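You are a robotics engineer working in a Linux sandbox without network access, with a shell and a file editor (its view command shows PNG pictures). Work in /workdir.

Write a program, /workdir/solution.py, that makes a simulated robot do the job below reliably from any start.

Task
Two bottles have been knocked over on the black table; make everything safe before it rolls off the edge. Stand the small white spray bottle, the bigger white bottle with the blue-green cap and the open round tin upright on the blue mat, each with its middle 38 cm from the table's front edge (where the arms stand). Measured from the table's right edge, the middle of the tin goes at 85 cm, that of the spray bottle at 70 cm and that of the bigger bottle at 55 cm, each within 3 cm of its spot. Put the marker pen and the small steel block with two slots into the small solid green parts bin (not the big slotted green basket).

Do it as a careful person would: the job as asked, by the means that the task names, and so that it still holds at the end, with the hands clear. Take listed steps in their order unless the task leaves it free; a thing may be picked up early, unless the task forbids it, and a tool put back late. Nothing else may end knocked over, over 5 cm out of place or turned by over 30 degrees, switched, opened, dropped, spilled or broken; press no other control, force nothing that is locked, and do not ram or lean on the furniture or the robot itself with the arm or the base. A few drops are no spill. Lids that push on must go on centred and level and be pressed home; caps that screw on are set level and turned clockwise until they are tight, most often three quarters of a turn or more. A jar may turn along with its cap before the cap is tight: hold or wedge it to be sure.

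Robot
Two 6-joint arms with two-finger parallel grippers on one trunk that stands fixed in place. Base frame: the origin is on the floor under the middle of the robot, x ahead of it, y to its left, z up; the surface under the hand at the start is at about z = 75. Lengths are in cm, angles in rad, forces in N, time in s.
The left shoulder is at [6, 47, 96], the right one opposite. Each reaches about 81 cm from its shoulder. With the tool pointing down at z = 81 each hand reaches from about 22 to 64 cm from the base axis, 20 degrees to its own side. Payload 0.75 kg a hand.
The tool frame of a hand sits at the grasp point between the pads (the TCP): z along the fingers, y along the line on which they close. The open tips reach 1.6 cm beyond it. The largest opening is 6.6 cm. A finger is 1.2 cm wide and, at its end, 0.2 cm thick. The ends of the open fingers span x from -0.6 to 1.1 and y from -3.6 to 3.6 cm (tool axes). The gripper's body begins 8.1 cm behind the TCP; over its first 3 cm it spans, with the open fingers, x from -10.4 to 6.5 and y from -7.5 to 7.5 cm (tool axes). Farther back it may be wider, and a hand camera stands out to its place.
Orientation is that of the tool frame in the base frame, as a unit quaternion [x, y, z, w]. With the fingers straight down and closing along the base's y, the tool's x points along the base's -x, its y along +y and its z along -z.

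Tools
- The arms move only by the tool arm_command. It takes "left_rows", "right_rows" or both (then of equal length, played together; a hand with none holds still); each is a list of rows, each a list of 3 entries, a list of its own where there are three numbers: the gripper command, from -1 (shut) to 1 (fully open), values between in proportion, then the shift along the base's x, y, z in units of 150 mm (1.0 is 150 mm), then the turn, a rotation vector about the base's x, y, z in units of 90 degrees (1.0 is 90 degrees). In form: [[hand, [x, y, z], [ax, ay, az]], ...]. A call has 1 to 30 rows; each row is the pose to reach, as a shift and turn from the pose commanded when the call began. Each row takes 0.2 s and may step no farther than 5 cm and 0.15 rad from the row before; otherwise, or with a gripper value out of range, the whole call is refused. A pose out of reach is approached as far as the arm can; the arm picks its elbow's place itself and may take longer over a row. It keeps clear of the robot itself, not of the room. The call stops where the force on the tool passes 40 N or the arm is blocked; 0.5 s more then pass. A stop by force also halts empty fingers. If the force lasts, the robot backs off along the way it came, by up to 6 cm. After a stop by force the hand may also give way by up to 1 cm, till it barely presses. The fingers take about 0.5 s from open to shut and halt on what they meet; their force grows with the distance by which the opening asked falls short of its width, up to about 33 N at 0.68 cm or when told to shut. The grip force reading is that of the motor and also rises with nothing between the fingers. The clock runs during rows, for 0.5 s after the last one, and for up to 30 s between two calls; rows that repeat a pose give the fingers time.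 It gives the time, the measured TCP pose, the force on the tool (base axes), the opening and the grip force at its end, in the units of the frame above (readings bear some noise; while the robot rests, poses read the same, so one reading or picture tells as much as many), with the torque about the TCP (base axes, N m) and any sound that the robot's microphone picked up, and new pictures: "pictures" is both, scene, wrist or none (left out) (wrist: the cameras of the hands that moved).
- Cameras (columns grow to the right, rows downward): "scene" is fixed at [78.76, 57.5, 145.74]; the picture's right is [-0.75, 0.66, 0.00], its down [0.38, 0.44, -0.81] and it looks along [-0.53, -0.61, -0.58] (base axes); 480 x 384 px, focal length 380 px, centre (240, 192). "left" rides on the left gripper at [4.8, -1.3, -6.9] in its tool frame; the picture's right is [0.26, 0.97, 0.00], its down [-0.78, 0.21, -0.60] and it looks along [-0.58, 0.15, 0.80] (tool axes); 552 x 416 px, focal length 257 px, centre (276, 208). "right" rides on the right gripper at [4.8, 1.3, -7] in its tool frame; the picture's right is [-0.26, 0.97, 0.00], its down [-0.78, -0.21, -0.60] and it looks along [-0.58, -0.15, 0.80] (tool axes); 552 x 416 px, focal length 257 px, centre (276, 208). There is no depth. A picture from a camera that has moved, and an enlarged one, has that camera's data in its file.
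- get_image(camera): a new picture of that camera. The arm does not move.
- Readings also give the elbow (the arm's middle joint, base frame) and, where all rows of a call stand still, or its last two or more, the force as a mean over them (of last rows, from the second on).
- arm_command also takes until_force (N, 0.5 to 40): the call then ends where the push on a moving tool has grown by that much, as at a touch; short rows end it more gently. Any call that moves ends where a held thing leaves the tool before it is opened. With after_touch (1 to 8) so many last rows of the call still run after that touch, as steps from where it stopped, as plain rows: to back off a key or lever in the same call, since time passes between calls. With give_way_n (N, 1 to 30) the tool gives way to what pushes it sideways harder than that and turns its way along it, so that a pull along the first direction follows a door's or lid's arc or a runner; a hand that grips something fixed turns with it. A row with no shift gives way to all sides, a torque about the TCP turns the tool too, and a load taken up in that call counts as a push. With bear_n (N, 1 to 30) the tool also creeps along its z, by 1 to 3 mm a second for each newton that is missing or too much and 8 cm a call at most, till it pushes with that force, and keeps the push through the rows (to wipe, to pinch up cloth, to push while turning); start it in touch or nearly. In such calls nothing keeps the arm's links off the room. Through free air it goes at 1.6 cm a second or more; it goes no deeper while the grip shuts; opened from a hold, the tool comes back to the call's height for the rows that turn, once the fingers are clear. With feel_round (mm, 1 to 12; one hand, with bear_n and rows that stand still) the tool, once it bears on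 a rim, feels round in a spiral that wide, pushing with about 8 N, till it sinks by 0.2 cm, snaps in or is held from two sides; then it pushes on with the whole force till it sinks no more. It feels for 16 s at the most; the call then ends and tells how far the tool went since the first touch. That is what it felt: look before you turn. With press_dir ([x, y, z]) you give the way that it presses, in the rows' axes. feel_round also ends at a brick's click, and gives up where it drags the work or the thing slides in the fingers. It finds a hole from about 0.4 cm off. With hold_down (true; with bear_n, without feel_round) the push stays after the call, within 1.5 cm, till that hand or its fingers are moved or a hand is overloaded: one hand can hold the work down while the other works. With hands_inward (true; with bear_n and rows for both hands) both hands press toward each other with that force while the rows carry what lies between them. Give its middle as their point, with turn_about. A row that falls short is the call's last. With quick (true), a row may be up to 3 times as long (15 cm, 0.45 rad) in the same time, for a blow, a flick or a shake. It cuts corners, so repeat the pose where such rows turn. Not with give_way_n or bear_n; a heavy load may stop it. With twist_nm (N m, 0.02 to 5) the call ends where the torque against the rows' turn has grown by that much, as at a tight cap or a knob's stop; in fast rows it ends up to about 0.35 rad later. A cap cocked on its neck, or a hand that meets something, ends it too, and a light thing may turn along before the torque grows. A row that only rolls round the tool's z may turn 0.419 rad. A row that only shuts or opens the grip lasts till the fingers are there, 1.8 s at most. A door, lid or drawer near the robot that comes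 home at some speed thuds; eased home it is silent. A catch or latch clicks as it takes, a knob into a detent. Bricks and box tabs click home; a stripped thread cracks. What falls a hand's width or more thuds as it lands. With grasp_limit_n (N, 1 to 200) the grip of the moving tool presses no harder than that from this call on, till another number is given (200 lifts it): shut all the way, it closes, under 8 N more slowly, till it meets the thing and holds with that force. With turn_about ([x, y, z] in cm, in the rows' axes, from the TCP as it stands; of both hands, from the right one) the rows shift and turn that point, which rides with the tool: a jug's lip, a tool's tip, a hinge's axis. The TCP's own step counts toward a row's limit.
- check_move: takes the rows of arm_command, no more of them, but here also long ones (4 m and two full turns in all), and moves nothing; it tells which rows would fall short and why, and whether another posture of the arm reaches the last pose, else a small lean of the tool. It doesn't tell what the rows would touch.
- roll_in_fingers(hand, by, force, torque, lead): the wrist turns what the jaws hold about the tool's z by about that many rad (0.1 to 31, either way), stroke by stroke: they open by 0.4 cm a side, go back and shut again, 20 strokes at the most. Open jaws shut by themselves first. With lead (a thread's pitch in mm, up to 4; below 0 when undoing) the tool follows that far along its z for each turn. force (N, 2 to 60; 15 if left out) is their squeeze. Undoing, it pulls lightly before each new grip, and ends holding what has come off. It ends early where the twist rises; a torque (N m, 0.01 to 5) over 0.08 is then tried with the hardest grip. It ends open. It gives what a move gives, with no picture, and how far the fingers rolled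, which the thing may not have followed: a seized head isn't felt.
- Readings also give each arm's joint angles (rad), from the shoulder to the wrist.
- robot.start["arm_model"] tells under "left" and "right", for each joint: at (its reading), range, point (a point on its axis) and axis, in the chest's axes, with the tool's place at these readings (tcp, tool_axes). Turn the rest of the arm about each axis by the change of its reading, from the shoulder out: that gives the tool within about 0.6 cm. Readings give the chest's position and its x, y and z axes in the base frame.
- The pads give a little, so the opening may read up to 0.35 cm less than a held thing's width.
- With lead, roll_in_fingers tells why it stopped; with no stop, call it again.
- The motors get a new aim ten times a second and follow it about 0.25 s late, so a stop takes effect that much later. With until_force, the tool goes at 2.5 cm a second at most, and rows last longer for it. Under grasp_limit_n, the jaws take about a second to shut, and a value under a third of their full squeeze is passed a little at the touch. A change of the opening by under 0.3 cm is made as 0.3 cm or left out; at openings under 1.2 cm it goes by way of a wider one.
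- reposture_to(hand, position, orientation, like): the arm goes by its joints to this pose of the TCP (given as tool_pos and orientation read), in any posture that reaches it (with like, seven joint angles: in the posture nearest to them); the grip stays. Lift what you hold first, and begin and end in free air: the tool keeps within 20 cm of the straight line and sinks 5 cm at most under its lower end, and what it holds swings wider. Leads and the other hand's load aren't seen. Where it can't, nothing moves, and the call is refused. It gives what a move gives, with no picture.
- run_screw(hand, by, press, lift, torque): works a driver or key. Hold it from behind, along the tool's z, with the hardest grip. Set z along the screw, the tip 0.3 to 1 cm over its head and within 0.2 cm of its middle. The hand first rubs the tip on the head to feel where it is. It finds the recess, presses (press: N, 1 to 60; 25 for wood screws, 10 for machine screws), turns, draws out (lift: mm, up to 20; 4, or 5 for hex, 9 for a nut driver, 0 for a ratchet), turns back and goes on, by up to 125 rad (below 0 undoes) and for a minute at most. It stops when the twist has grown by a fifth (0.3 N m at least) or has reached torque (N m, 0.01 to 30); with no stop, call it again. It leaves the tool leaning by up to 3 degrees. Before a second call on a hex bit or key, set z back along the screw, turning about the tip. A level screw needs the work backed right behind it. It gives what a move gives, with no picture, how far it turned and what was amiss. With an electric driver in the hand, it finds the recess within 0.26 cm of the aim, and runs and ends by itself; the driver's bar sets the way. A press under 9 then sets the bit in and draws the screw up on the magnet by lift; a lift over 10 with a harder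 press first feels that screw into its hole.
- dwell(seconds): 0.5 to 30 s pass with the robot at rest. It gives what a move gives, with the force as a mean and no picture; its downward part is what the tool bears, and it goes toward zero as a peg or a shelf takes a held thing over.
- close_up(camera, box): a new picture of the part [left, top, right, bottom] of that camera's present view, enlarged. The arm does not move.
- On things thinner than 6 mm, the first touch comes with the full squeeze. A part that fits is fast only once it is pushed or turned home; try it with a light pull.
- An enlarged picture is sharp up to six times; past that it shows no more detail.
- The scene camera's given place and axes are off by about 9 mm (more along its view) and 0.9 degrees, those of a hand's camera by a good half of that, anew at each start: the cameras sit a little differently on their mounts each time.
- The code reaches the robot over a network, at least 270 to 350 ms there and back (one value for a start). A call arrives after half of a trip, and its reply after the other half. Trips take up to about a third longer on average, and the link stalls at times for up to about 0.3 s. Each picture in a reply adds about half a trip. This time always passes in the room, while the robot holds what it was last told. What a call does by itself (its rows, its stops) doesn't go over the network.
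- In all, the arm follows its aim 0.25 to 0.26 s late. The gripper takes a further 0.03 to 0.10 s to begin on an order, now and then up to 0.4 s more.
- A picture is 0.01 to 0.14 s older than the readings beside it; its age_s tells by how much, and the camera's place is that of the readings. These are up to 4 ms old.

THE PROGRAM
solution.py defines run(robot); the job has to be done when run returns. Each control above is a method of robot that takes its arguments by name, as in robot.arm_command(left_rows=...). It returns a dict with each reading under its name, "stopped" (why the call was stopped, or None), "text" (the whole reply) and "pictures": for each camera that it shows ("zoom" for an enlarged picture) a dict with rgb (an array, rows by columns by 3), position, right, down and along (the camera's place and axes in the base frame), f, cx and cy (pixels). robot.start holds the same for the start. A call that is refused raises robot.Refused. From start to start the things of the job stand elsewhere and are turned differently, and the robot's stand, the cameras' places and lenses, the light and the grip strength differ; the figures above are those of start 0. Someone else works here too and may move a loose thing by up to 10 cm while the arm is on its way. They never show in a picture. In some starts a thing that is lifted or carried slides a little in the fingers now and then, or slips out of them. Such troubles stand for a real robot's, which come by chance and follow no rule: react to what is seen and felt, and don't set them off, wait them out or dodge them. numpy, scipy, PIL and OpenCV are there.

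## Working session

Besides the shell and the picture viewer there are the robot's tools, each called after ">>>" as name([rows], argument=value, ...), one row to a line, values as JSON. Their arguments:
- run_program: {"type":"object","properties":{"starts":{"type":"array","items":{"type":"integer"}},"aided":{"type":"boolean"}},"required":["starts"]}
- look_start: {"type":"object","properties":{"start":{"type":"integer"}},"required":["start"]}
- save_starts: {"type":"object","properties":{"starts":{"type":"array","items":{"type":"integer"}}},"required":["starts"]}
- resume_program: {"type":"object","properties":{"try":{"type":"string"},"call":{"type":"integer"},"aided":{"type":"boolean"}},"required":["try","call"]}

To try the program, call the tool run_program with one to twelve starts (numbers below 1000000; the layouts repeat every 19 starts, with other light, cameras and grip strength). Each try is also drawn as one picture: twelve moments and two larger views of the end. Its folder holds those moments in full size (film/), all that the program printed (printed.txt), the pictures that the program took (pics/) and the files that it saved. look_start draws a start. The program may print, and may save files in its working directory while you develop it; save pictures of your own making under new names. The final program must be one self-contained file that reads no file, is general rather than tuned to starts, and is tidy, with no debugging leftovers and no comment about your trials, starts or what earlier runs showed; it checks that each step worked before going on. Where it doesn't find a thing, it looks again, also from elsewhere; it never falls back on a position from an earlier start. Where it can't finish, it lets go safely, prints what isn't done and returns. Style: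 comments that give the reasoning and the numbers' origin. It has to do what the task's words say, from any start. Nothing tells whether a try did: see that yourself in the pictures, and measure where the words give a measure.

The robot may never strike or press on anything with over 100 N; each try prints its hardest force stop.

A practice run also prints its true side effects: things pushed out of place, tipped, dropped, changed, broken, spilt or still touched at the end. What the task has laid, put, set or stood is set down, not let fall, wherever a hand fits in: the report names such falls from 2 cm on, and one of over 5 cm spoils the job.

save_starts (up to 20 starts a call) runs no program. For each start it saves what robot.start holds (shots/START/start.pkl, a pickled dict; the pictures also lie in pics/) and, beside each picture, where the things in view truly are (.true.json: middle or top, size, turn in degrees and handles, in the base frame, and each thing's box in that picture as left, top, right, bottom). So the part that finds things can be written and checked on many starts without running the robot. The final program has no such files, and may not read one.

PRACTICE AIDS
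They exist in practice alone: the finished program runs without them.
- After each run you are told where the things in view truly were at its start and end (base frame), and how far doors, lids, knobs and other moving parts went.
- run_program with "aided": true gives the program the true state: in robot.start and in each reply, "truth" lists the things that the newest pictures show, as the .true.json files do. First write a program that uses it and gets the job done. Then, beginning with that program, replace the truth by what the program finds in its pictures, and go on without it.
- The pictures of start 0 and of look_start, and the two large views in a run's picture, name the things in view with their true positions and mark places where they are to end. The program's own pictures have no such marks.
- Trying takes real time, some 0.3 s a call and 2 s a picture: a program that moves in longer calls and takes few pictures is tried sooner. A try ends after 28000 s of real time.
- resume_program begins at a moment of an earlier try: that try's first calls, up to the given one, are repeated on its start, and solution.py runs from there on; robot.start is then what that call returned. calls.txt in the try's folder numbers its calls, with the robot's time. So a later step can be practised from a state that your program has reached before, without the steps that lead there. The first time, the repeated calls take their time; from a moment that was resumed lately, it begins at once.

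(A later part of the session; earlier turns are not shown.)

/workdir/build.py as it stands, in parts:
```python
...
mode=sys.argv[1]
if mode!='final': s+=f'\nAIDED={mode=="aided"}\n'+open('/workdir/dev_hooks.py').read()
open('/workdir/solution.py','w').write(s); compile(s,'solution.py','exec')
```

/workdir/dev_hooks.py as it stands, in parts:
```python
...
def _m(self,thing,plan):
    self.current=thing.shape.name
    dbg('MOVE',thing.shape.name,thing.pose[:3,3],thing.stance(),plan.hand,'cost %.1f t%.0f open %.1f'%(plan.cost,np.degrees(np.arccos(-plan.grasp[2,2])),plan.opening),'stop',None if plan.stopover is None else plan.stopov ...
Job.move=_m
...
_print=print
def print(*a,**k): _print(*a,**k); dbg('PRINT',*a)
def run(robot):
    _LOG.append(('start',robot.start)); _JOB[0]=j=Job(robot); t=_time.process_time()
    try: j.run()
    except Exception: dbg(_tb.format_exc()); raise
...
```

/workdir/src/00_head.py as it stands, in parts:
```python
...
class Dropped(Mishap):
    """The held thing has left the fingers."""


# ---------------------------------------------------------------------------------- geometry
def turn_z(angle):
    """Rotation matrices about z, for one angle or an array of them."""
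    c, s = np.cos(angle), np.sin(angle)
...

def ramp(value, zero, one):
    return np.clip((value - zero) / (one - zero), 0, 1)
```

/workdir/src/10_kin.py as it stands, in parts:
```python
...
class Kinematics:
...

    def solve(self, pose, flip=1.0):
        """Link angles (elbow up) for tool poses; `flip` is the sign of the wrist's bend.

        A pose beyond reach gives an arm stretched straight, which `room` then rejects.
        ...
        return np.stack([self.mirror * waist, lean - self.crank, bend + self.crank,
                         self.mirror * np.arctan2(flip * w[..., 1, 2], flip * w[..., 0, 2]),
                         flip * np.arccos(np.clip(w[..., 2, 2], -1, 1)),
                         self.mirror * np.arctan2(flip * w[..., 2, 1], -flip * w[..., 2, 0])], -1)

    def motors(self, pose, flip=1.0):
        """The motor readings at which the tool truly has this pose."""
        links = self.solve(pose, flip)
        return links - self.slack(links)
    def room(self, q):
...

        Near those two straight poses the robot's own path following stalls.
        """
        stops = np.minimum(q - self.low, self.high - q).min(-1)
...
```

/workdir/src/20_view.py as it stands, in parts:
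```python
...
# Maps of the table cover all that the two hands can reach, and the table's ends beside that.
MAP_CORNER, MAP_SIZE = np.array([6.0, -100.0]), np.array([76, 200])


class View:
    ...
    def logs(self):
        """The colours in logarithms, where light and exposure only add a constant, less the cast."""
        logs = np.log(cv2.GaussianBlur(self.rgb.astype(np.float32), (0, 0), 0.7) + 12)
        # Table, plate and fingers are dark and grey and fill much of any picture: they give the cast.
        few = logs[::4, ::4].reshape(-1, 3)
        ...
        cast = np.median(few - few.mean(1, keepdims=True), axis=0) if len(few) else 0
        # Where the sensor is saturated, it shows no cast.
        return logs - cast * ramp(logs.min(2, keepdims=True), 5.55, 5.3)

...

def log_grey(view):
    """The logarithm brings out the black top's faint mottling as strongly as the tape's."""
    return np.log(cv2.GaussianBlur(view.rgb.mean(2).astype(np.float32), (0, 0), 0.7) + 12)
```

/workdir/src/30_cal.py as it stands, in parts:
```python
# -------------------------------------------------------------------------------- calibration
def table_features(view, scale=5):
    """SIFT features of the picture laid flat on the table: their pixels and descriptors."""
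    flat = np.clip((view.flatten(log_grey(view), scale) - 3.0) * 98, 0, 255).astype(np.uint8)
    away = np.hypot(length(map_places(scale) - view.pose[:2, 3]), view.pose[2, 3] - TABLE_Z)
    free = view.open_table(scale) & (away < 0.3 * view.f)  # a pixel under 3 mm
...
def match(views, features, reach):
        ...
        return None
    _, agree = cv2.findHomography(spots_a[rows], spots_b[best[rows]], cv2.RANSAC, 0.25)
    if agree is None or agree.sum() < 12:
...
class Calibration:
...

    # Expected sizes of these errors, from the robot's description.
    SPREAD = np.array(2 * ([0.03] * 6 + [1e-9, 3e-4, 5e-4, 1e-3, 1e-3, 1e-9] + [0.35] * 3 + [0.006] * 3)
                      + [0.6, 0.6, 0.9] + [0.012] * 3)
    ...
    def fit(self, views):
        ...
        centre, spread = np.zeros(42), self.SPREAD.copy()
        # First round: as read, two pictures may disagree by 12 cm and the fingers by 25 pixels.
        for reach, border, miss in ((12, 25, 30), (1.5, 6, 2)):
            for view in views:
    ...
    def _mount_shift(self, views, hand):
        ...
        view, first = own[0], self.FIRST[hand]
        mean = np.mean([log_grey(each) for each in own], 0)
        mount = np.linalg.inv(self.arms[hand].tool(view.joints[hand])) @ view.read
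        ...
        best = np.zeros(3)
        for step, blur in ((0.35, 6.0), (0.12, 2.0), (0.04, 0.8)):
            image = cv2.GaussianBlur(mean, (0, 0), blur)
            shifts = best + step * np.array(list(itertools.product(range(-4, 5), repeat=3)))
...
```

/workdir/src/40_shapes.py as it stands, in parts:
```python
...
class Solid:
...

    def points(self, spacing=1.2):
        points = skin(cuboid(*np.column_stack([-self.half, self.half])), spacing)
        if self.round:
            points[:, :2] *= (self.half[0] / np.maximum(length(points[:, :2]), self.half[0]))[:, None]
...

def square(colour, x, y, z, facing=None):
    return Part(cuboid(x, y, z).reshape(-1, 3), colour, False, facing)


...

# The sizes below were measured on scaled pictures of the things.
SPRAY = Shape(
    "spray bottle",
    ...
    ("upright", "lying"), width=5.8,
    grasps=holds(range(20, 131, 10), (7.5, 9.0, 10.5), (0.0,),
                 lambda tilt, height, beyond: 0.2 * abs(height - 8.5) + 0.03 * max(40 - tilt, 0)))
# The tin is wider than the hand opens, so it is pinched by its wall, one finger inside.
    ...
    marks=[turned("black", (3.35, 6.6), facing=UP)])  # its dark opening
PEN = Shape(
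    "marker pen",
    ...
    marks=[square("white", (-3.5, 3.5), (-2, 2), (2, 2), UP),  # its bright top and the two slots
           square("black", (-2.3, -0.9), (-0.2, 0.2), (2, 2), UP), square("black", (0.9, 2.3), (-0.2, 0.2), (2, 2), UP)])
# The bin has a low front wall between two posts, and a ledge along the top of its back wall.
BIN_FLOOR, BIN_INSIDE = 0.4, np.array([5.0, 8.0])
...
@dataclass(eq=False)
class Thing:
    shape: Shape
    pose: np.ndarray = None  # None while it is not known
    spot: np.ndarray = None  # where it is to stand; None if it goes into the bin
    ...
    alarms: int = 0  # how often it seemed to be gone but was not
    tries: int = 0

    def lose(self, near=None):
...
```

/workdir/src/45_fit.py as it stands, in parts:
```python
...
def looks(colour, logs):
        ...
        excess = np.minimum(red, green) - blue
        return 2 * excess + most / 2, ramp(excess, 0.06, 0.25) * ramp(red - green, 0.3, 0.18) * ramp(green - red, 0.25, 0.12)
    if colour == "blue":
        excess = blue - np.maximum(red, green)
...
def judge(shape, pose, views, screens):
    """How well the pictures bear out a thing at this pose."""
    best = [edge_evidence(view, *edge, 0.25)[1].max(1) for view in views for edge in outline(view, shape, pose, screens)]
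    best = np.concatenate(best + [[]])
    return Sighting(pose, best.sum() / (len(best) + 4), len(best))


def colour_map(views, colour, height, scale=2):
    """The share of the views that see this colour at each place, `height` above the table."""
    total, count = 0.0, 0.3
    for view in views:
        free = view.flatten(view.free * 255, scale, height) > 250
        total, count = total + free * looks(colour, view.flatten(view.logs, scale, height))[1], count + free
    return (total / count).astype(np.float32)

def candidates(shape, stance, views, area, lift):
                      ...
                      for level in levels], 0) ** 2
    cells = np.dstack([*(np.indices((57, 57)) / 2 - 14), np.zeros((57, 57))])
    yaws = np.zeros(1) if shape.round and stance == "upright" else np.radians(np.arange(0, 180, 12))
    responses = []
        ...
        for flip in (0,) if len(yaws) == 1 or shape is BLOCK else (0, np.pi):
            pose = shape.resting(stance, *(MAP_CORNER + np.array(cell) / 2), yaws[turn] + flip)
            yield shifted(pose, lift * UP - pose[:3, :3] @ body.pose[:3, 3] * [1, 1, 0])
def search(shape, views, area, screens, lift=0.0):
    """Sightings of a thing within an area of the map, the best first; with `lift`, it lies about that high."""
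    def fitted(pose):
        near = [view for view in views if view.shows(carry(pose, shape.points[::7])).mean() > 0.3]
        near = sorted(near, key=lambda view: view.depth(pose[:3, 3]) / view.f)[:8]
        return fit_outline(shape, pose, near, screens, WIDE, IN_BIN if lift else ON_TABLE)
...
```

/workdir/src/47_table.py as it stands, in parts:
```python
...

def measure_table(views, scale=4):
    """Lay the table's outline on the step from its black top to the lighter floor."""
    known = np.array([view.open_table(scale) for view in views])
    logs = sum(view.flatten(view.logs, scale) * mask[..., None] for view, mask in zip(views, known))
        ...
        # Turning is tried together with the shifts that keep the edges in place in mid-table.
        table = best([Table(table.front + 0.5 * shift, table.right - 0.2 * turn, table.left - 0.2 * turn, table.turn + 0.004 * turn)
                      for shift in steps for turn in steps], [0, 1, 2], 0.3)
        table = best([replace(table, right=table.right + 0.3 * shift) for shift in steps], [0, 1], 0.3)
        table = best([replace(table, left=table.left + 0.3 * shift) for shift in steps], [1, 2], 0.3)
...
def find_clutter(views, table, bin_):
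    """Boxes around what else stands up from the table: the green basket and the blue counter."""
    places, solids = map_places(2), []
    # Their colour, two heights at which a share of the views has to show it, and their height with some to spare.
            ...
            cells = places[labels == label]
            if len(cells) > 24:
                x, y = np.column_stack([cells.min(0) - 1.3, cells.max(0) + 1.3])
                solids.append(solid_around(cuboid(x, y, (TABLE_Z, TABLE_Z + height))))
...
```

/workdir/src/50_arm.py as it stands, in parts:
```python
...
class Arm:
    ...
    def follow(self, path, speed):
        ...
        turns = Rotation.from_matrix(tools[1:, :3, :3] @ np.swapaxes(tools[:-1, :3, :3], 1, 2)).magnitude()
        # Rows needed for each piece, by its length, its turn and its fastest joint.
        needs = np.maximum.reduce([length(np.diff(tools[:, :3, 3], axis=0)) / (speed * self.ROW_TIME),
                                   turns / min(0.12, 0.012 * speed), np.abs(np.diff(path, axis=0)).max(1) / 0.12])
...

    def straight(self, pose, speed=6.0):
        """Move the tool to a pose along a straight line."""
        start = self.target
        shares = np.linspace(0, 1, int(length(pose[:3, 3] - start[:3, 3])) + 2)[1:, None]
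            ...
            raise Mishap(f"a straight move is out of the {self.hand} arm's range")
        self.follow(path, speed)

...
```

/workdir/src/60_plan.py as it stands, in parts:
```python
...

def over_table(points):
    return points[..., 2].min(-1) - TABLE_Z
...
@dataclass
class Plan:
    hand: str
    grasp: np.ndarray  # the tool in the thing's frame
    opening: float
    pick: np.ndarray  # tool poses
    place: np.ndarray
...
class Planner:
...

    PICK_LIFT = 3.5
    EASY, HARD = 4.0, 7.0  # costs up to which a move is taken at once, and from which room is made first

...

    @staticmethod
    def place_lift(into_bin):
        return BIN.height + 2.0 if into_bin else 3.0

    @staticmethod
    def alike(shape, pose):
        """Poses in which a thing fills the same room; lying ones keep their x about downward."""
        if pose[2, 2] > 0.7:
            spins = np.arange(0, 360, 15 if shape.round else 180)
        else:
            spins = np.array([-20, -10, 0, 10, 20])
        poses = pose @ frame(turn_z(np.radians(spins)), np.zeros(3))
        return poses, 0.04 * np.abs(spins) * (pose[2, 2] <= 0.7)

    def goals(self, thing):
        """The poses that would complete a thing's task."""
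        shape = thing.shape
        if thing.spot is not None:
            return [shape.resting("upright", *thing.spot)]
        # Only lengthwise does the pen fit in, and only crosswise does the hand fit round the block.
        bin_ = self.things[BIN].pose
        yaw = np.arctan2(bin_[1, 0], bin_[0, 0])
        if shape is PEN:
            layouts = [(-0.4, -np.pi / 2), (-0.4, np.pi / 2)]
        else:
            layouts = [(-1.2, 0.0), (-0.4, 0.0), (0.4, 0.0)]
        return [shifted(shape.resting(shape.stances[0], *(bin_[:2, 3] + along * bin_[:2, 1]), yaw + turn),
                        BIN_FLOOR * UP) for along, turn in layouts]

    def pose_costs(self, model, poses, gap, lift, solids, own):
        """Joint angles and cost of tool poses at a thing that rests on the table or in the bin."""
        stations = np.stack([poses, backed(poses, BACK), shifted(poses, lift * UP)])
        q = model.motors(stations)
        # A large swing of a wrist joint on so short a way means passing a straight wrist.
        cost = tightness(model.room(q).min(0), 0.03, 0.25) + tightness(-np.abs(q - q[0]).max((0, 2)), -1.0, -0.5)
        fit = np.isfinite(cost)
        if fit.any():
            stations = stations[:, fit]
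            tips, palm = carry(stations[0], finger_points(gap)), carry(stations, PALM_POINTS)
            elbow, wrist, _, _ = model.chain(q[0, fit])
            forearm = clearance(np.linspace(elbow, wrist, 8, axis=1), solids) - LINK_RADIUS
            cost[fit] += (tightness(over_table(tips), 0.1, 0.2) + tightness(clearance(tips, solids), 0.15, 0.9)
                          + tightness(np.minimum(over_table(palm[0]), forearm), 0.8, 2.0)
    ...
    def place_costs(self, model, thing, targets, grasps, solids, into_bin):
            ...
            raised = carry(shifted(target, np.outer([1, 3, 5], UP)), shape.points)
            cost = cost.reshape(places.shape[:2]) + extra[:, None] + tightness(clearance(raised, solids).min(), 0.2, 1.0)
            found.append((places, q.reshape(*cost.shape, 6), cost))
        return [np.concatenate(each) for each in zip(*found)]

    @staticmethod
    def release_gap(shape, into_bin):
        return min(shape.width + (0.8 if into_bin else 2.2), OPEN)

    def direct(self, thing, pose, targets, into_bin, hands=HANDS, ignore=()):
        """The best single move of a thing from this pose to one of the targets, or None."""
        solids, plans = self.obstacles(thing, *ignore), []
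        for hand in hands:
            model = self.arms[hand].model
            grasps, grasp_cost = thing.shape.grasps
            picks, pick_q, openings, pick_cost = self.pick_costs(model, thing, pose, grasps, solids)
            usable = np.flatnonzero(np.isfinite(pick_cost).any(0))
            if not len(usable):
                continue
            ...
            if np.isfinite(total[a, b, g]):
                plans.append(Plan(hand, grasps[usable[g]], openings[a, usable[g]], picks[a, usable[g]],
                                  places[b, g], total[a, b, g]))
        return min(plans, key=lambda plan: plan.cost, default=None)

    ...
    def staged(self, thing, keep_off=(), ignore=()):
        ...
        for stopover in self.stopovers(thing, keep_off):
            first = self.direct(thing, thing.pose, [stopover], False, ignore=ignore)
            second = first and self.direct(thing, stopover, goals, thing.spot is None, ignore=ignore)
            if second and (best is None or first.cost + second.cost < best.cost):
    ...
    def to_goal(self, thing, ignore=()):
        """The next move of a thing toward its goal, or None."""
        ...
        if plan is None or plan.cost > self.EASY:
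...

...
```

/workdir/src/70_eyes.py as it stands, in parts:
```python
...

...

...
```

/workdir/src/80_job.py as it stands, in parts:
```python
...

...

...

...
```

```bash
cd /workdir && cat > t23.py <<'EOF'
from dev import *
import multiprocessing as mp
class A:
    def __init__(s,m,h): s.model=m; s.hand=h
def world(s):
    t=alltruth(s); st=start(s); things={sh:Thing(sh,true_pose(sh,t)) for sh in ORDER+(BIN,)}; mat=np.array(t['blue mat']['top'][:2])
    for sh,dy in((REFILL,-11),(SPRAY,4),(TIN,19)): things[sh].spot=mat+[-3,dy]
    P=Planner({h:A(Kinematics(st,h),h) for h in HANDS},things)
    P.fixed+=[solid_around(cuboid(mat[0]+np.array([-15.3,-7.7]),mat[1]+np.array([-43.3,-35]),(75,82))),solid_around(cuboid(mat[0]+np.array([-5,30]),mat[1]+np.array([29,55]),(75,86.5)))]
    P.table=Table(mat[0]-41,mat[1]-66,mat[1]+66)
    return P,things
def disturb(P,th,rng,kind):
    for _ in range(200):
        if kind=='move':
            a=rng.uniform(0,6.28); xy=th.pose[:2,3]+rng.uniform(3,10)*np.array([np.cos(a),np.sin(a)]); stance=th.stance(); yaw=np.radians(yaw_of(th.pose))+rng.normal(0,.3)
        else:
            g=P.goals(th)[0][:2,3]; xy=th.pose[:2,3]+rng.uniform(0,1)*(g-th.pose[:2,3])+rng.normal(0,4,2); stance=th.shape.stances[-1]; yaw=rng.uniform(0,6.28)
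        pose=th.shape.resting(stance,*xy,yaw); pts=carry(pose,th.shape.points)
        if clearance(pts,P.obstacles(th))>(1.0 if kind=='move' else .2) and P.table.inside(pts).min()>0 and (length(xy-P.things[BIN].pose[:2,3])>7 or th.shape is BIN):
            th.pose=pose; return True
def one(seed):
    rng=np.random.default_rng(seed); s=seed%19; P,things=world(s); out=[]; t0=time.time()
    kind=('move','drop')[rng.integers(2)]; who=(ORDER+(BIN,))[rng.integers(6 if kind=='move' else 5)]; done=False; last=None; worst=0
    for n in range(14):
        r=None
        if not done and (who is BIN or all(things[x].placed for x in ORDER[:ORDER.index(who)])):
            done=True; disturb(P,things[who],rng,kind); out.append(f'<{kind} {who.name[:6]} {things[who].pose[:2,3].round()} {yaw_of(things[who].pose):.0f}>')
        for sh in ORDER:
            if not things[sh].placed:
                r=P.next_move(things[sh])
                if r: break
                out.append('none:'+sh.name[:3])
        if not r: break
        o,p=r; into=p.stopover is None and o.spot is None; m=P.arms[p.hand].model; worst=max(worst,p.cost)
        try:
            home=Job.survey_posture(P.arms[p.hand],0)
            if last and last[0]!=p.hand: P.route(P.arms[last[0]].model,last[1],Job.survey_posture(P.arms[last[0]],0),OPEN)
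            P.route(m,last[1] if last and last[0]==p.hand else home,m.motors(backed(p.pick,BACK)),OPEN)
            a,b=m.motors(shifted(p.pick,3.5*UP)),m.motors(shifted(p.place,P.place_lift(into)*UP))
            P.route(m,a,b,o.shape.width,o,carry(np.linalg.inv(p.grasp),o.shape.points))
        except Mishap: out.append('NOROUTE')
        last=p.hand,m.motors(backed(p.place,BACK))
        o.pose=p.place@np.linalg.inv(p.grasp); o.placed=into or o.spot is not None and length(o.pose[:2,3]-o.spot)<1 and o.stance()=='upright'
        out.append(o.shape.name[:3]+p.hand[0].upper()+'%.0f'%p.cost+('' if o.placed else '*'))
    ok=all(things[sh].placed for sh in ORDER) and 'NOROUTE' not in out
    return ok,worst,f'{seed} L{s} '+' '.join(out)+f' {time.time()-t0:.0f}s'
if __name__=='__main__':
    a,b=map(int,sys.argv[1:3]); bad=0
    with mp.Pool(2) as p:
        for ok,w,l in p.imap(one,range(a,b)):
            bad+=not ok
            if not ok or w>9 or b-a<5: print('OK  ' if ok else 'FAIL',l,flush=True)
    print('failed',bad,'of',b-a)
EOF
time OMP_NUM_THREADS=1 OPENBLAS_NUM_THREADS=1 timeout 570 python t23.py 0 152
```

```text
FAIL 12 L12 sprL1 <drop bigger [63. -8.] 126> steR2* none:big tinL1 none:big marL4* none:big marR3 none:big steR1 none:big 9s
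FAIL 26 L7 sprL1 bigR1 <drop tin [49. 23.] -67> none:tin marR4 none:tin steR1 none:tin 3s
FAIL 39 L1 sprL0 bigL0 <drop tin [50. 28.] 76> NOROUTE tinL8 marL2* marR1 steR2 15s
FAIL 59 L2 sprL0 bigL0 <drop tin [54. 24.] 67> none:tin marL1* none:tin marR1 none:tin steR1 none:tin 10s
FAIL 84 L8 sprL0 bigL0 tinL1 <drop marker [ 21. -30.] -96> none:mar steR1 none:mar 15s
FAIL 100 L5 sprL0 bigR1 tinL1 marR2 <drop steel  [ 39. -30.] -10> NOROUTE steR1 4s
FAIL 138 L5 sprL0 bigR1 <drop tin [45. 22.] -49> none:tin marR2 none:tin steR1 none:tin 5s
failed 7 of 152
real	6m26.556s
user	12m2.513s
sys	0m24.452s
```

```bash
cd /workdir && cat > t24.py <<'EOF'
from t23 import *
import dev
_r=Planner.route
def r(self,model,start,end,gap,held=None,load=None):
    try: return _r(self,model,start,end,gap,held,load)
    except Mishap:
        print('noroute',held and held.shape.name,start,end,model.tool(start)[:3,3],model.tool(end)[:3,3],model.tool(end)[:3,2])
        body=np.concatenate([finger_points(gap),PALM_POINTS]+([] if load is None else [load]))
        for q in (start,end): print([round(float(s.distance(carry(model.tool(q),body)).min()),1) for s in self.obstacles(held)])
        raise
Planner.route=r
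for s in map(int,sys.argv[1:]): print(one(s))
EOF
python t24.py 100 39
```

```text
noroute steel block [0.47 0.37 1.99 0.   0.78 0.64] [ 0.07 -0.14  2.43 -0.    0.85 -0.52] [ 39.44 -30.09  80.35] [ 30.32 -45.33  86.75] [-0. -0. -1.]
[15.4, 0.7, 58.1, 32.5, 33.4, 33.7, 18.7, 20.2, 45.6, 6.1, 15.2, 12.1, 11.5, 6.7, 6.6, 14.5]
[8.8, 11.9, 73.3, 48.4, 49.0, 48.9, 33.5, 34.6, 61.6, 2.9, 2.9, 6.0, 5.3, 8.6, 6.9, 6.9]
(False, np.float64(1.8992809347039177), '100 L5 sprL0 bigR1 tinL1 marR2 <drop steel  [ 39. -30.] -10> NOROUTE steR1 4s')
noroute tin [0.05 0.55 1.83 0.91 0.98 0.7 ] [ 0.62  0.64  1.65 -1.08  1.03  2.09] [46.88 31.84 81.54] [53.53 31.47 84.  ] [ 0.54  0.54 -0.64]
[21.9, 49.3, 1.0, 8.7, 9.9, 10.6, 22.7, 25.1, 4.0, 10.1, 3.5, 21.8, 68.8, 58.5, 63.7, 63.4, 58.5, 67.7, 58.5]
[22.8, 42.0, 6.2, 5.4, 5.8, 5.7, 17.8, 19.4, 7.1, 11.1, 7.0, 18.8, 58.8, 48.7, 53.7, 53.4, 49.6, 57.8, 48.7]
(False, np.float64(7.904422089639825), '39 L1 sprL0 bigL0 <drop tin [50. 28.] 76> NOROUTE tinL8 marL2* marR1 steR2 16s')
```

```bash
cd /workdir && python - <<'EOF'
p='src/60_plan.py'; s=open(p).read()
a=s.index('    def route(')
s=s[:a]+'''    @staticmethod
    def _ways(model, ends, lifts):
        """Joint paths that rise from one posture, cross over and come down to the other."""
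        # Leaning the shoulder back lifts the hand in any posture; straight up is better between things.
        raised = [ends - np.outer(lifts / model.reach(ends), np.eye(6)[1])]
        upright = model.motors(shifted(model.true_tool(ends), np.outer(lifts, UP)))
        fit = (model.room(upright) > 0) & (np.abs(upright - ends).max(1) < 0.6) & (lifts > 0)
        if fit.any():
            raised.append(np.where(fit[:, None], upright, raised[0]))
        # The bracket sticks out far, so it may help to roll the hand late or early.
        for (first, last), roll_span in itertools.product(raised, ((0, 1), (0.5, 1), (0, 0.5))):
            legs = [np.linspace(a, b, int(np.abs(b - a) @ model.LEVERS / 2) + 2)
                    for a, b in ((ends[0], first), (first, last), (last, ends[1]))]
            legs[1][:, 5] = np.interp(np.linspace(0, 1, len(legs[1])), roll_span, (first[5], last[5]))
            yield np.concatenate(legs)

    def route(self, model, start, end, gap, held=None, load=None):
        """The lowest way between two postures that clears everything; `load` is in the tool's frame."""
        solids, ends, tried = self.obstacles(held), np.array([start, end]), []
        body = np.concatenate([finger_points(gap), PALM_POINTS] + ([] if load is None else [load]))
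        heights = over_table(carry(model.true_tool(ends), body))
        # While a thing's place is unknown, the way has to pass over the tallest of them (16 cm).
        unknown = any(thing.pose is None and thing is not held for thing in self.things.values())
        for level in ([] if unknown else [0, 6, 9, 11.5, 15]) + [20, 25, 32]:
            for path in self._ways(model, ends, np.maximum(level - heights, 0)):
                elbow, wrist, tool, _ = model.chain(path + model.slack(path))
                points = carry(tool, body)
                room = np.minimum.reduce([clearance(points, solids), over_table(points),
                                          forearm_clearance(elbow, wrist, solids)])
                # The arm lags and cuts corners, so it keeps 2.5 cm away, except where it starts and ends.
                gone = np.append(0, np.cumsum(np.abs(np.diff(path, axis=0)) @ model.LEVERS))
                needed = np.minimum(np.minimum(room[0] + 0.05 * gone, room[-1] + 0.05 * (gone[-1] - gone)) - 0.2, 2.5)
                if (room >= needed).all():
                    return path
                # A tighter way will do if it comes no nearer to anything than a grasp does.
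                if room.min() > min(room[0], room[-1], 0.8) - 0.3:
                    tried.append(((room - needed).min(), path))
        if not tried:
            raise Mishap("there is no free way for the arm")
        return max(tried, key=lambda each: each[0])[1]

'''
s=s.replace('''def over_table(points):''','''def forearm_clearance(elbow, wrist, solids):
    return clearance(np.linspace(elbow, wrist, 8, axis=1), solids) - LINK_RADIUS


def over_table(points):''')
s=s.replace("forearm = clearance(np.linspace(elbow, wrist, 8, axis=1), solids) - LINK_RADIUS","forearm = forearm_clearance(elbow, wrist, solids)")
s=s.replace("spins = np.array([-20, -10, 0, 10, 20])","spins = np.arange(-30, 31, 10)")
open(p,'w').write(s)
p='src/40_shapes.py'; s=open(p).read()
s=s.replace('''(7.5, 9.0, 10.5), (0.0,),
                 lambda tilt, height, beyond: 0.2 * abs(height - 8.5) + 0.03''','''(7.5, 9.0, 10.5), (0.0, 0.6),
                 lambda tilt, height, beyond: 0.2 * abs(height - 8.5) + beyond + 0.03''')
open(p,'w').write(s)
EOF
python t24.py 100 39 12 84 26
```

```text
(True, np.float64(1.8992809347039177), '100 L5 sprL0 bigR1 tinL1 marR2 <drop steel  [ 39. -30.] -10> steR1 5s')
(True, np.float64(7.904422089639825), '39 L1 sprL0 bigL0 <drop tin [50. 28.] 76> tinL8 marL2* marR1 steR2 19s')
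(True, np.float64(4.843173892297567), '12 L12 sprL1 <drop bigger [63. -8.] 126> steR2* bigR5 tinL1 marL4* marR3 steR1 55s')
(False, np.float64(0.8917014757068384), '84 L8 sprL0 bigL0 tinL1 <drop marker [ 21. -30.] -96> none:mar steR1 none:mar 24s')
(False, np.float64(3.563971925662648), '26 L7 sprL1 bigR1 <drop tin [49. 23.] -67> none:tin marR4 none:tin steR1 none:tin 5s')
```

```bash
cd /workdir && cat > lint.py <<'EOF'
import ast,sys,re,collections
src=open('solution.py').read(); t=ast.parse(src)
for i,l in enumerate(src.splitlines(),1):
    if len(l)>120: print('long',i,len(l),l.strip()[:70])
    if l!=l.rstrip(): print('trailing',i)
loads=collections.Counter()
for n in ast.walk(t):
    if isinstance(n,ast.Name) and isinstance(n.ctx,ast.Load): loads[n.id]+=1
    if isinstance(n,ast.Attribute) and isinstance(n.ctx,ast.Load): loads[n.attr]+=1
for n in ast.walk(t):
    if isinstance(n,(ast.FunctionDef,ast.ClassDef)) and not loads[n.name] and not n.name.startswith('__'): print('unused def',n.name)
    if isinstance(n,ast.Attribute) and isinstance(n.ctx,ast.Store) and not loads[n.attr]: print('unused attr',n.attr)
    if isinstance(n,(ast.Import,ast.ImportFrom)):
        for a in n.names:
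            if not loads[a.asname or a.name]: print('unused import',a.name)
    if isinstance(n,ast.Name) and isinstance(n.ctx,ast.Store) and not loads[n.id] and n.id!='_': print('unused name',n.id,n.lineno)
    if isinstance(n,ast.FunctionDef):
        L={x.id for x in ast.walk(n) if isinstance(x,ast.Name) and isinstance(x.ctx,ast.Load)}
        for a in n.args.args:
            if a.arg not in L and a.arg!='self': print('unused arg',n.name,a.arg)
        for x in ast.walk(n):
            if isinstance(x,ast.Name) and isinstance(x.ctx,ast.Store) and x.id not in L and x.id!='_': print('unused local',n.name,x.id)
# defaults never overridden
calls=collections.defaultdict(list)
for n in ast.walk(t):
    if isinstance(n,ast.Call): calls[getattr(n.func,'id',getattr(n.func,'attr',None))].append(n)
for n in ast.walk(t):
    if isinstance(n,ast.FunctionDef) and n.args.defaults:
        args=[a.arg for a in n.args.args if a.arg!='self']
        for k,a in list(enumerate(args))[-len(n.args.defaults):]:
            if not any(len(c.args)>k or any(isinstance(x,ast.Starred) for x in c.args) or any(w.arg in(a,None) for w in c.keywords) for c in calls[n.name]): print('default never overridden',n.name,a)
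print(len(src.splitlines()),'lines')
EOF
python build.py final && python lint.py
```

```text
long 623 121 square("black", (-2.3, -0.9), (-0.2, 0.2), (2, 2), UP), square("black"
long 678 125 return 2 * excess + most / 2, ramp(excess, 0.06, 0.25) * ramp(red - gr
long 810 121 best = [edge_evidence(view, *edge, 0.25)[1].max(1) for view in views f
long 922 132 table = best([Table(table.front + 0.5 * shift, table.right - 0.2 * tur
long 1267 121 cost = cost.reshape(places.shape[:2]) + extra[:, None] + tightness(cle
long 1684 126 print(f"Not done: the {thing.shape.name} " + ("was not found." if thin
long 1746 126 arms = sorted(self.arms.values(), key=lambda arm: length(arm.model.sho
long 1773 121 there = self.eyes.check(thing, view, refine=True) and (stage > 0 or se
default never overridden table_features scale
default never overridden colour_map scale
default never overridden measure_table scale
default never overridden motors flip
default never overridden points spacing
default never overridden straight speed
default never overridden direct hands
1912 lines
```

```bash
cd /workdir && cp -r src src_before_tidy && python - <<'EOF'
def edit(path, *pairs):
    s=open('src/'+path).read()
    for a,b in pairs:
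        assert s.count(a)==1,(path,s.count(a),a)
        s=s.replace(a,b)
    open('src/'+path,'w').write(s)

edit('00_head.py',
('''def ramp(value, zero, one):
''','''def ramp(value, zero, one):
    """Goes evenly from 0 to 1 as the value goes from `zero` to `one`."""
'''))

edit('10_kin.py',
('''    def solve(self, pose, flip=1.0):
        """Link angles (elbow up) for tool poses; `flip` is the sign of the wrist's bend.
''','''    def solve(self, pose):
        """Link angles for tool poses, with the elbow up and the wrist bent the way it is at the start.
'''),
('''                         self.mirror * np.arctan2(flip * w[..., 1, 2], flip * w[..., 0, 2]),
                         flip * np.arccos(np.clip(w[..., 2, 2], -1, 1)),
                         self.mirror * np.arctan2(flip * w[..., 2, 1], -flip * w[..., 2, 0])], -1)
''','''                         self.mirror * np.arctan2(w[..., 1, 2], w[..., 0, 2]),
                         np.arccos(np.clip(w[..., 2, 2], -1, 1)),
                         self.mirror * np.arctan2(w[..., 2, 1], -w[..., 2, 0])], -1)
'''),
('def motors(self, pose, flip=1.0):','def motors(self, pose):'),
('self.solve(pose, flip)','self.solve(pose)'),
('''        Near those two straight poses the robot's own path following stalls.
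''','''        Within 0.2 rad of those two straight poses, a small step of the tool takes a large one of the joints.
'''))

edit('20_view.py',
('''        logs = np.log(cv2.GaussianBlur(self.rgb.astype(np.float32), (0, 0), 0.7) + 12)
''','''        logs = to_logs(self.rgb)
'''),
('''        # Where the sensor is saturated, it shows no cast.
''','''        # Where the sensor is saturated (5.59 is the logarithm of white), it shows no cast.
'''),
('''def log_grey(view):
    """The logarithm brings out the black top's faint mottling as strongly as the tape's."""
    return np.log(cv2.GaussianBlur(view.rgb.mean(2).astype(np.float32), (0, 0), 0.7) + 12)
''','''def to_logs(image):
    """The logarithm brings out the black top's faint mottling; blur and offset keep the grain down."""
    return np.log(cv2.GaussianBlur(image.astype(np.float32), (0, 0), 0.7) + 12)
'''))

edit('30_cal.py',
('''def table_features(view, scale=5):
    """SIFT features of the picture laid flat on the table: their pixels and descriptors."""
    flat = np.clip((view.flatten(log_grey(view), scale) - 3.0) * 98, 0, 255).astype(np.uint8)
''','''def table_features(view):
    """SIFT features of the picture laid flat on the table: their pixels and descriptors."""
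    scale = 5
    # The logarithms, from 3.0 for near black to 5.6 for white, are spread over a byte.
    flat = np.clip((view.flatten(to_logs(view.rgb.mean(2)), scale) - 3.0) * 98, 0, 255).astype(np.uint8)
'''),
('''    _, agree = cv2.findHomography(''','''    # True matches agree on one warp to within a pixel's size; twelve of them don't do so by chance.
    _, agree = cv2.findHomography('''),
('mean = np.mean([log_grey(each) for each in own], 0)','mean = np.mean([to_logs(each.rgb.mean(2)) for each in own], 0)'),
('''    # Expected sizes of these errors, from the robot's description.
''','''    # Expected sizes of these errors, from the robot's description; weight doesn't turn the first and last joint.
'''),
('''        # First round: as read, two pictures may disagree by 12 cm and the fingers by 25 pixels.
''','''        # As read, two cameras that are each 6 degrees off disagree by up to 12 cm on the table, and a camera's
        # play on its mount shifts the fingers by up to 25 pixels. The second round starts from the first one's result.
'''),
('''        for step, blur in ((0.35, 6.0), (0.12, 2.0), (0.04, 0.8)):
''','''        # From coarse to fine, take the shift that has the dark fingers inside the edges and light outside.
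        for step, blur in ((0.35, 6.0), (0.12, 2.0), (0.04, 0.8)):
'''))

edit('40_shapes.py',
('''    def points(self, spacing=1.2):
        points = skin(cuboid(*np.column_stack([-self.half, self.half])), spacing)
''','''    def points(self):
        """Points all over it, as far apart as a finger is wide."""
        points = skin(cuboid(*np.column_stack([-self.half, self.half])), 1.2)
'''),
('''           square("black", (-2.3, -0.9), (-0.2, 0.2), (2, 2), UP), square("black", (0.9, 2.3), (-0.2, 0.2), (2, 2), UP)])
''','''           square("black", (-2.3, -0.9), (-0.2, 0.2), (2, 2), UP),
           square("black", (0.9, 2.3), (-0.2, 0.2), (2, 2), UP)])
'''),
('''# The sizes below were measured on scaled pictures of the things.
''','''# The sizes below were measured on scaled pictures of the things. The bottles are best held near the middle of
# their bodies, where they don't swing, and from the side, where the hand keeps away from cap and spray button.
'''),
('''PEN = Shape(''','''# The pen is thinner than the fingertips are long, so it is held by their very ends.
PEN = Shape('''),
('''def square(colour, x, y, z, facing=None):
''','''def square(colour, x, y, z, facing=None):
    """A part that is a box, from its extents."""
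'''),
('''class Thing:
''','''class Thing:
    """What is known about one thing on the table."""
'''),
('''    tries: int = 0
''','''    tries: int = 0  # moves begun
'''))

edit('45_fit.py',
('''        return 2 * excess + most / 2, ramp(excess, 0.06, 0.25) * ramp(red - green, 0.3, 0.18) * ramp(green - red, 0.25, 0.12)
''','''        yellow = ramp(red - green, 0.3, 0.18) * ramp(green - red, 0.25, 0.12)  # neither orange tape nor green
        return 2 * excess + most / 2, ramp(excess, 0.06, 0.25) * yellow
'''),
('''    best = [edge_evidence(view, *edge, 0.25)[1].max(1) for view in views for edge in outline(view, shape, pose, screens)]
    best = np.concatenate(best + [[]])
    return''','''    best = np.concatenate([[]] + [edge_evidence(view, *edge, 0.25)[1].max(1)
                                  for view in views for edge in outline(view, shape, pose, screens)])
    # Four empty samples are added, so that a short piece of edge can't score high.
    return'''),
('''def colour_map(views, colour, height, scale=2):
''','''def colour_map(views, colour, height):
'''),
('''        free = view.flatten(view.free * 255, scale, height) > 250
        total, count = total + free * looks(colour, view.flatten(view.logs, scale, height))[1], count + free
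''','''        free = view.flatten(view.free * 255, COARSE, height) > 250
        total, count = total + free * looks(colour, view.flatten(view.logs, COARSE, height))[1], count + free
'''),
('''    cells = np.dstack([*(np.indices((57, 57)) / 2 - 14), np.zeros((57, 57))])
''','''    # The template is the thing's footprint less a band around it; 14 cm each way take in the largest.
    offsets = np.indices((28 * COARSE + 1,) * 2) / COARSE - 14
    cells = np.dstack([*offsets, np.zeros_like(offsets[0])])
'''),
('np.array(cell) / 2)','np.array(cell) / COARSE)'),
('''    def fitted(pose):
''','''    def fitted(pose):
        """The fit to the eight views that show it largest."""
'''))
edit('20_view.py',
('''MAP_CORNER, MAP_SIZE = np.array([6.0, -100.0]), np.array([76, 200])
''','''MAP_CORNER, MAP_SIZE = np.array([6.0, -100.0]), np.array([76, 200])
COARSE = 2  # cells a cm for finding things, which makes the pen three cells wide
'''))

edit('47_table.py',
('''def measure_table(views, scale=4):
    """Lay the table's outline on the step from its black top to the lighter floor."""
''','''def measure_table(views):
    """Lay the table's outline on the step from its black top to the lighter floor; None if that hardly shows."""
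    scale = 4
'''),
('''        table = best([Table(table.front + 0.5 * shift, table.right - 0.2 * turn, table.left - 0.2 * turn, table.turn + 0.004 * turn)
                      for shift in steps for turn in steps], [0, 1, 2], 0.3)
''','''        table = best([Table(table.front + 0.5 * shift, table.right - 0.2 * turn, table.left - 0.2 * turn,
                            table.turn + 0.004 * turn) for shift in steps for turn in steps], [0, 1, 2], 0.3)
'''),
('places, solids = map_places(2), []','places, solids = map_places(COARSE), []'),
('''            if len(cells) > 24:
''','''            if len(cells) > 6 * COARSE ** 2:  # less than 6 square cm is a speck
'''))

edit('50_arm.py',
('''    def straight(self, pose, speed=6.0):
        """Move the tool to a pose along a straight line."""
''','''    def straight(self, pose):
        """Move the tool to a pose along a straight line, slowly, as this is done among the things."""
'''),
('self.follow(path, speed)','self.follow(path, 6.0)'),
('''        # Rows needed for each piece, by its length, its turn and its fastest joint.
''','''        # Rows needed for each piece, by its length, its turn and its fastest joint; a row may turn 0.15 rad.
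'''))

edit('60_plan.py',
('''            cost = cost.reshape(places.shape[:2]) + extra[:, None] + tightness(clearance(raised, solids).min(), 0.2, 1.0)
            found.append((places, q.reshape(*cost.shape, 6), cost))
''','''            cost = cost.reshape(places.shape[:2]) + tightness(clearance(raised, solids).min(), 0.2, 1.0)
            found.append((places, q.reshape(*cost.shape, 6), cost + extra[:, None]))
'''),
('def direct(self, thing, pose, targets, into_bin, hands=HANDS, ignore=()):','def direct(self, thing, pose, targets, into_bin, ignore):'),
('''        for hand in hands:
            model = self.arms[hand].model
            grasps, grasp_cost = thing.shape.grasps
''','''        grasps, grasp_cost = thing.shape.grasps
        for hand, arm in self.arms.items():
            model = arm.model
'''),
('[stopover], False, ignore=ignore)','[stopover], False, ignore)'),
('goals, thing.spot is None, ignore=ignore)','goals, thing.spot is None, ignore)'),
('self.goals(thing), thing.spot is None, ignore=ignore)','self.goals(thing), thing.spot is None, ignore)'),
('''    PICK_LIFT = 3.5
''','''    PICK_LIFT = 3.5  # clears the pen and the block, and keeps a fall short
'''),
('''        """Poses in which a thing fills the same room; lying ones keep their x about downward."""
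''','''        """Poses in which a thing fills the same room, and their cost; lying ones keep their x about downward."""
'''),
('''            cost[fit] += (tightness(over_table(tips)''','''            # The fingertips are placed to a few millimetres, the palm, 8 cm behind them, to about one centimetre.
            cost[fit] += (tightness(over_table(tips)'''),
('''    def release_gap(shape, into_bin):
''','''    def release_gap(shape, into_bin):
        """The opening for letting go; between the bin's walls there is room for little."""
'''),
('''        # Only lengthwise does the pen fit in, and only crosswise does the hand fit round the block.
''','''        # Only lengthwise does the pen fit in, and only crosswise does the hand fit round the block.
        # Both go a little toward the bin's front, away from the ledge.
'''),
('''class Plan:
    hand: str
    grasp: np.ndarray  # the tool in the thing's frame
''','''class Plan:
    """One move of a thing."""
    hand: str
    grasp: np.ndarray  # the tool in the thing's frame
'''),
('''        ends = [thing.pose[:2, 3], self.goals(thing)[0][:2, 3]]
''','''        ends = [thing.pose[:2, 3], self.goals(thing)[0][:2, 3]]
        # Only what is within about a hand's length (18 cm) of either end can be in the way.
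'''))

edit('70_eyes.py',
('''    # Scores: the things reach about 0.6 to 0.9 (bottles in the hand's shade 0.35), other edges mostly under 0.3.
''','''    # Chance edges bear out about 0.3 of an outline, a look-alike up to half, a thing in plain view 0.7 or more.
    # Finding a thing anew takes the most; in the hand's shade, less has to do for one that is known to be there.
'''),
('places, found = map_places(2), []','places, found = map_places(COARSE), []'),
('''        found = [each for lift in lifts
                 for each in search(thing.shape, views, self.in_bin(map_places(2)), self.screens(thing), lift)
''','''        area = self.in_bin(map_places(COARSE))
        found = [each for lift in lifts for each in search(thing.shape, views, area, self.screens(thing), lift)
'''),
('''        # In doubt the fixed camera is a second witness.
''','''        # In doubt the fixed camera is a second witness. Each false alarm about a thing lowers the bar for it.
'''),
('''    def in_bin(self, points):
''','''    def in_bin(self, points):
        """Which points are within the bin's walls, seen from above."""
'''))

edit('80_job.py',
('''FROM_FRONT = 38.0
''','''FROM_FRONT = 38.0  # the task's measures from the table's edges
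'''),
('''class Job:
    def __init__''','''class Job:
    """Does the task step by step, always from what the newest pictures show."""

    def __init__'''),
('''            except Mishap as mishap:
                print(f"Trouble: {mishap}.")
                self.recover(mishap)
''','''            except (Mishap, ValueError, cv2.error) as mishap:  # the latter two if a picture gives a fit no hold
                print(f"Trouble: {mishap}.")
                self.recover(mishap)
'''),
('''    def finish(self):
''','''    def finish(self):
        """Leave the hands empty and clear, and tell how far the job got."""
'''),
('''            print(f"Not done: the {thing.shape.name} " + ("was not found." if thing.pose is None else "is not in its place."))
''','''            reason = "was not found" if thing.pose is None else "is not in its place"
            print(f"Not done: the {thing.shape.name} {reason}.")
'''),
('''    def travel(self, arm, posture):
''','''    def travel(self, arm, posture):
        """Take an arm to a posture by a free way. Only one arm is out at a time, so the two can't meet."""
'''),
('''        arms = sorted(self.arms.values(), key=lambda arm: length(arm.model.shoulder - thing.hint) - 15 * (arm is self.active))
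        views = []
        for posture in self.planner.viewpoints(arms[0], thing.hint)[:3]:
            views += self.look_from(arms[0], [posture]) + [self.eyes.scene(thing.hint, 50)]
            if len(views) > 2 and thing.pose is None:
                self.eyes.find([thing], views, 22.0)
''','''        # The nearer arm looks, with 15 cm allowed to the one that is out already.
        arm = min(self.arms.values(),
                  key=lambda each: length(each.model.shoulder - thing.hint) - 15 * (each is self.active))
        views = []
        for posture in self.planner.viewpoints(arm, thing.hint)[:3]:
            views += self.look_from(arm, [posture]) + [self.eyes.scene(thing.hint, 50)]
            if len(views) > 2:
                self.eyes.find([thing], views, 22.0)  # a push of 10 cm, or a fall and a short roll
'''),
('''        self.travel(arm, arm.model.motors(backed(plan.pick, BACK)))
        arm.grip(plan.opening)
        try:
''','''        try:
            self.travel(arm, arm.model.motors(backed(plan.pick, BACK)))
            arm.grip(plan.opening)
'''),
('''                there = self.eyes.check(thing, view, refine=True) and (stage > 0 or self.eyes.check_all(view, but=thing))
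''','''                there = (self.eyes.check(thing, view, refine=True)
                         and (stage > 0 or self.eyes.check_all(view, but=thing)))
'''),
('''        # The fingers centre the thing between them as they shut.
''','''        # The fingers centre the thing between them as they shut; of the tin, they hold only the wall.
'''),
('''        """Go down in steps till the hand lags: the thing then rests."""
''','''        """Bring the held thing down to its place till it rests."""
'''),
('''    def finish_holding(self, mishap):
''','''    def finish_holding(self, mishap):
        """Get rid of a thing that could not be put aside either."""
'''))
EOF
python build.py final && python lint.py && grep -n "grasp\b" src/60_plan.py src/80_job.py | grep -n "plan.grasp"
```

```text
1947 lines
```

```bash
cd /workdir && python - <<'EOF'
def edit(path, *pairs):
    s=open(path).read()
    for a,b in pairs:
        assert s.count(a)>=1,(path,s.count(a),a)
        s=s.replace(a,b)
    open(path,'w').write(s)
edit('src/60_plan.py',
('''    grasp: np.ndarray  # the tool in the thing's frame
''',''),
('''                plans.append(Plan(hand, grasps[usable[g]], openings[a, usable[g]], picks[a, usable[g]],
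                                  places[b, g], total[a, b, g]))
''','''                plans.append(Plan(hand, openings[a, usable[g]], picks[a, usable[g]], places[b, g], total[a, b, g]))
'''))
edit('src/00_head.py',
('''    """The held thing has left the fingers."""
''','''    """The held thing has left the fingers."""


# A picture that gives a fit no hold ends in one of the latter two; that must not leave a thing in the air either.
TROUBLES = (Mishap, ValueError, cv2.error)
'''))
edit('src/80_job.py',
('''            except (Mishap, ValueError, cv2.error) as mishap:  # the latter two if a picture gives a fit no hold
''','''            except TROUBLES as mishap:
'''),
('''        except Mishap as mishap:
            print(f"The hand could not''','''        except TROUBLES as mishap:
            print(f"The hand could not'''),
('except Mishap as further:','except TROUBLES as further:'))
edit('dev_hooks.py',('np.arccos(-plan.grasp[2,2])','np.arccos(-(np.linalg.inv(thing.pose)@plan.pick)[2,2])'),
("def print(*a,**k): _print(*a,**k); dbg('PRINT',*a)","def print(*a,**k):\n    _print(*a,**k); dbg('PRINT',*a)\n    import sys\n    if isinstance(sys.exc_info()[1],(ValueError,cv2.error)): dbg(_tb.format_exc())"))
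edit('t23.py',('o,p=r; into','o,p=r; p.grasp=np.linalg.inv(o.pose)@p.pick; into'),
("o.pose=p.place@np.linalg.inv(p.grasp); ","o.pose=p.place@np.linalg.inv(p.grasp); o.pose=o.shape.resting(o.stance(),*o.pose[:2,3],np.radians(yaw_of(o.pose))); "))
EOF
python build.py final && python lint.py && python t24.py 100 3 5 && OMP_NUM_THREADS=1 python t21.py 017_start51 017_start42 && python build.py dev
```

```text
1949 lines
(True, np.float64(1.8992809347039177), '100 L5 sprL0 bigR1 tinL1 marR2 <drop steel  [ 39. -30.] -10> steR1 5s')
(True, np.float64(1.4345703834901422), '3 L3 <drop spray  [44.  9.] 34> sprL1 bigL0 tinL0 marR1 steR1 3s')
(True, np.float64(1.8992809347039177), '5 L5 sprL0 bigR1 tinL1 marR2 <drop steel  [ 38. -29.] 18> steR1 5s')
017_start51  0.9/0(0.90)    0.8/0(0.79)    1.1/0(0.82)    0.9/-2(0.68)   0.7/1(0.87)    0.5/1(0.76)    2
017_start42  0.5/0(0.89)    0.5/0(0.83)    0.7/0(0.82)    0.5/1(0.75)    0.5/-0(0.85)   0.2/-0(0.75)   3
```

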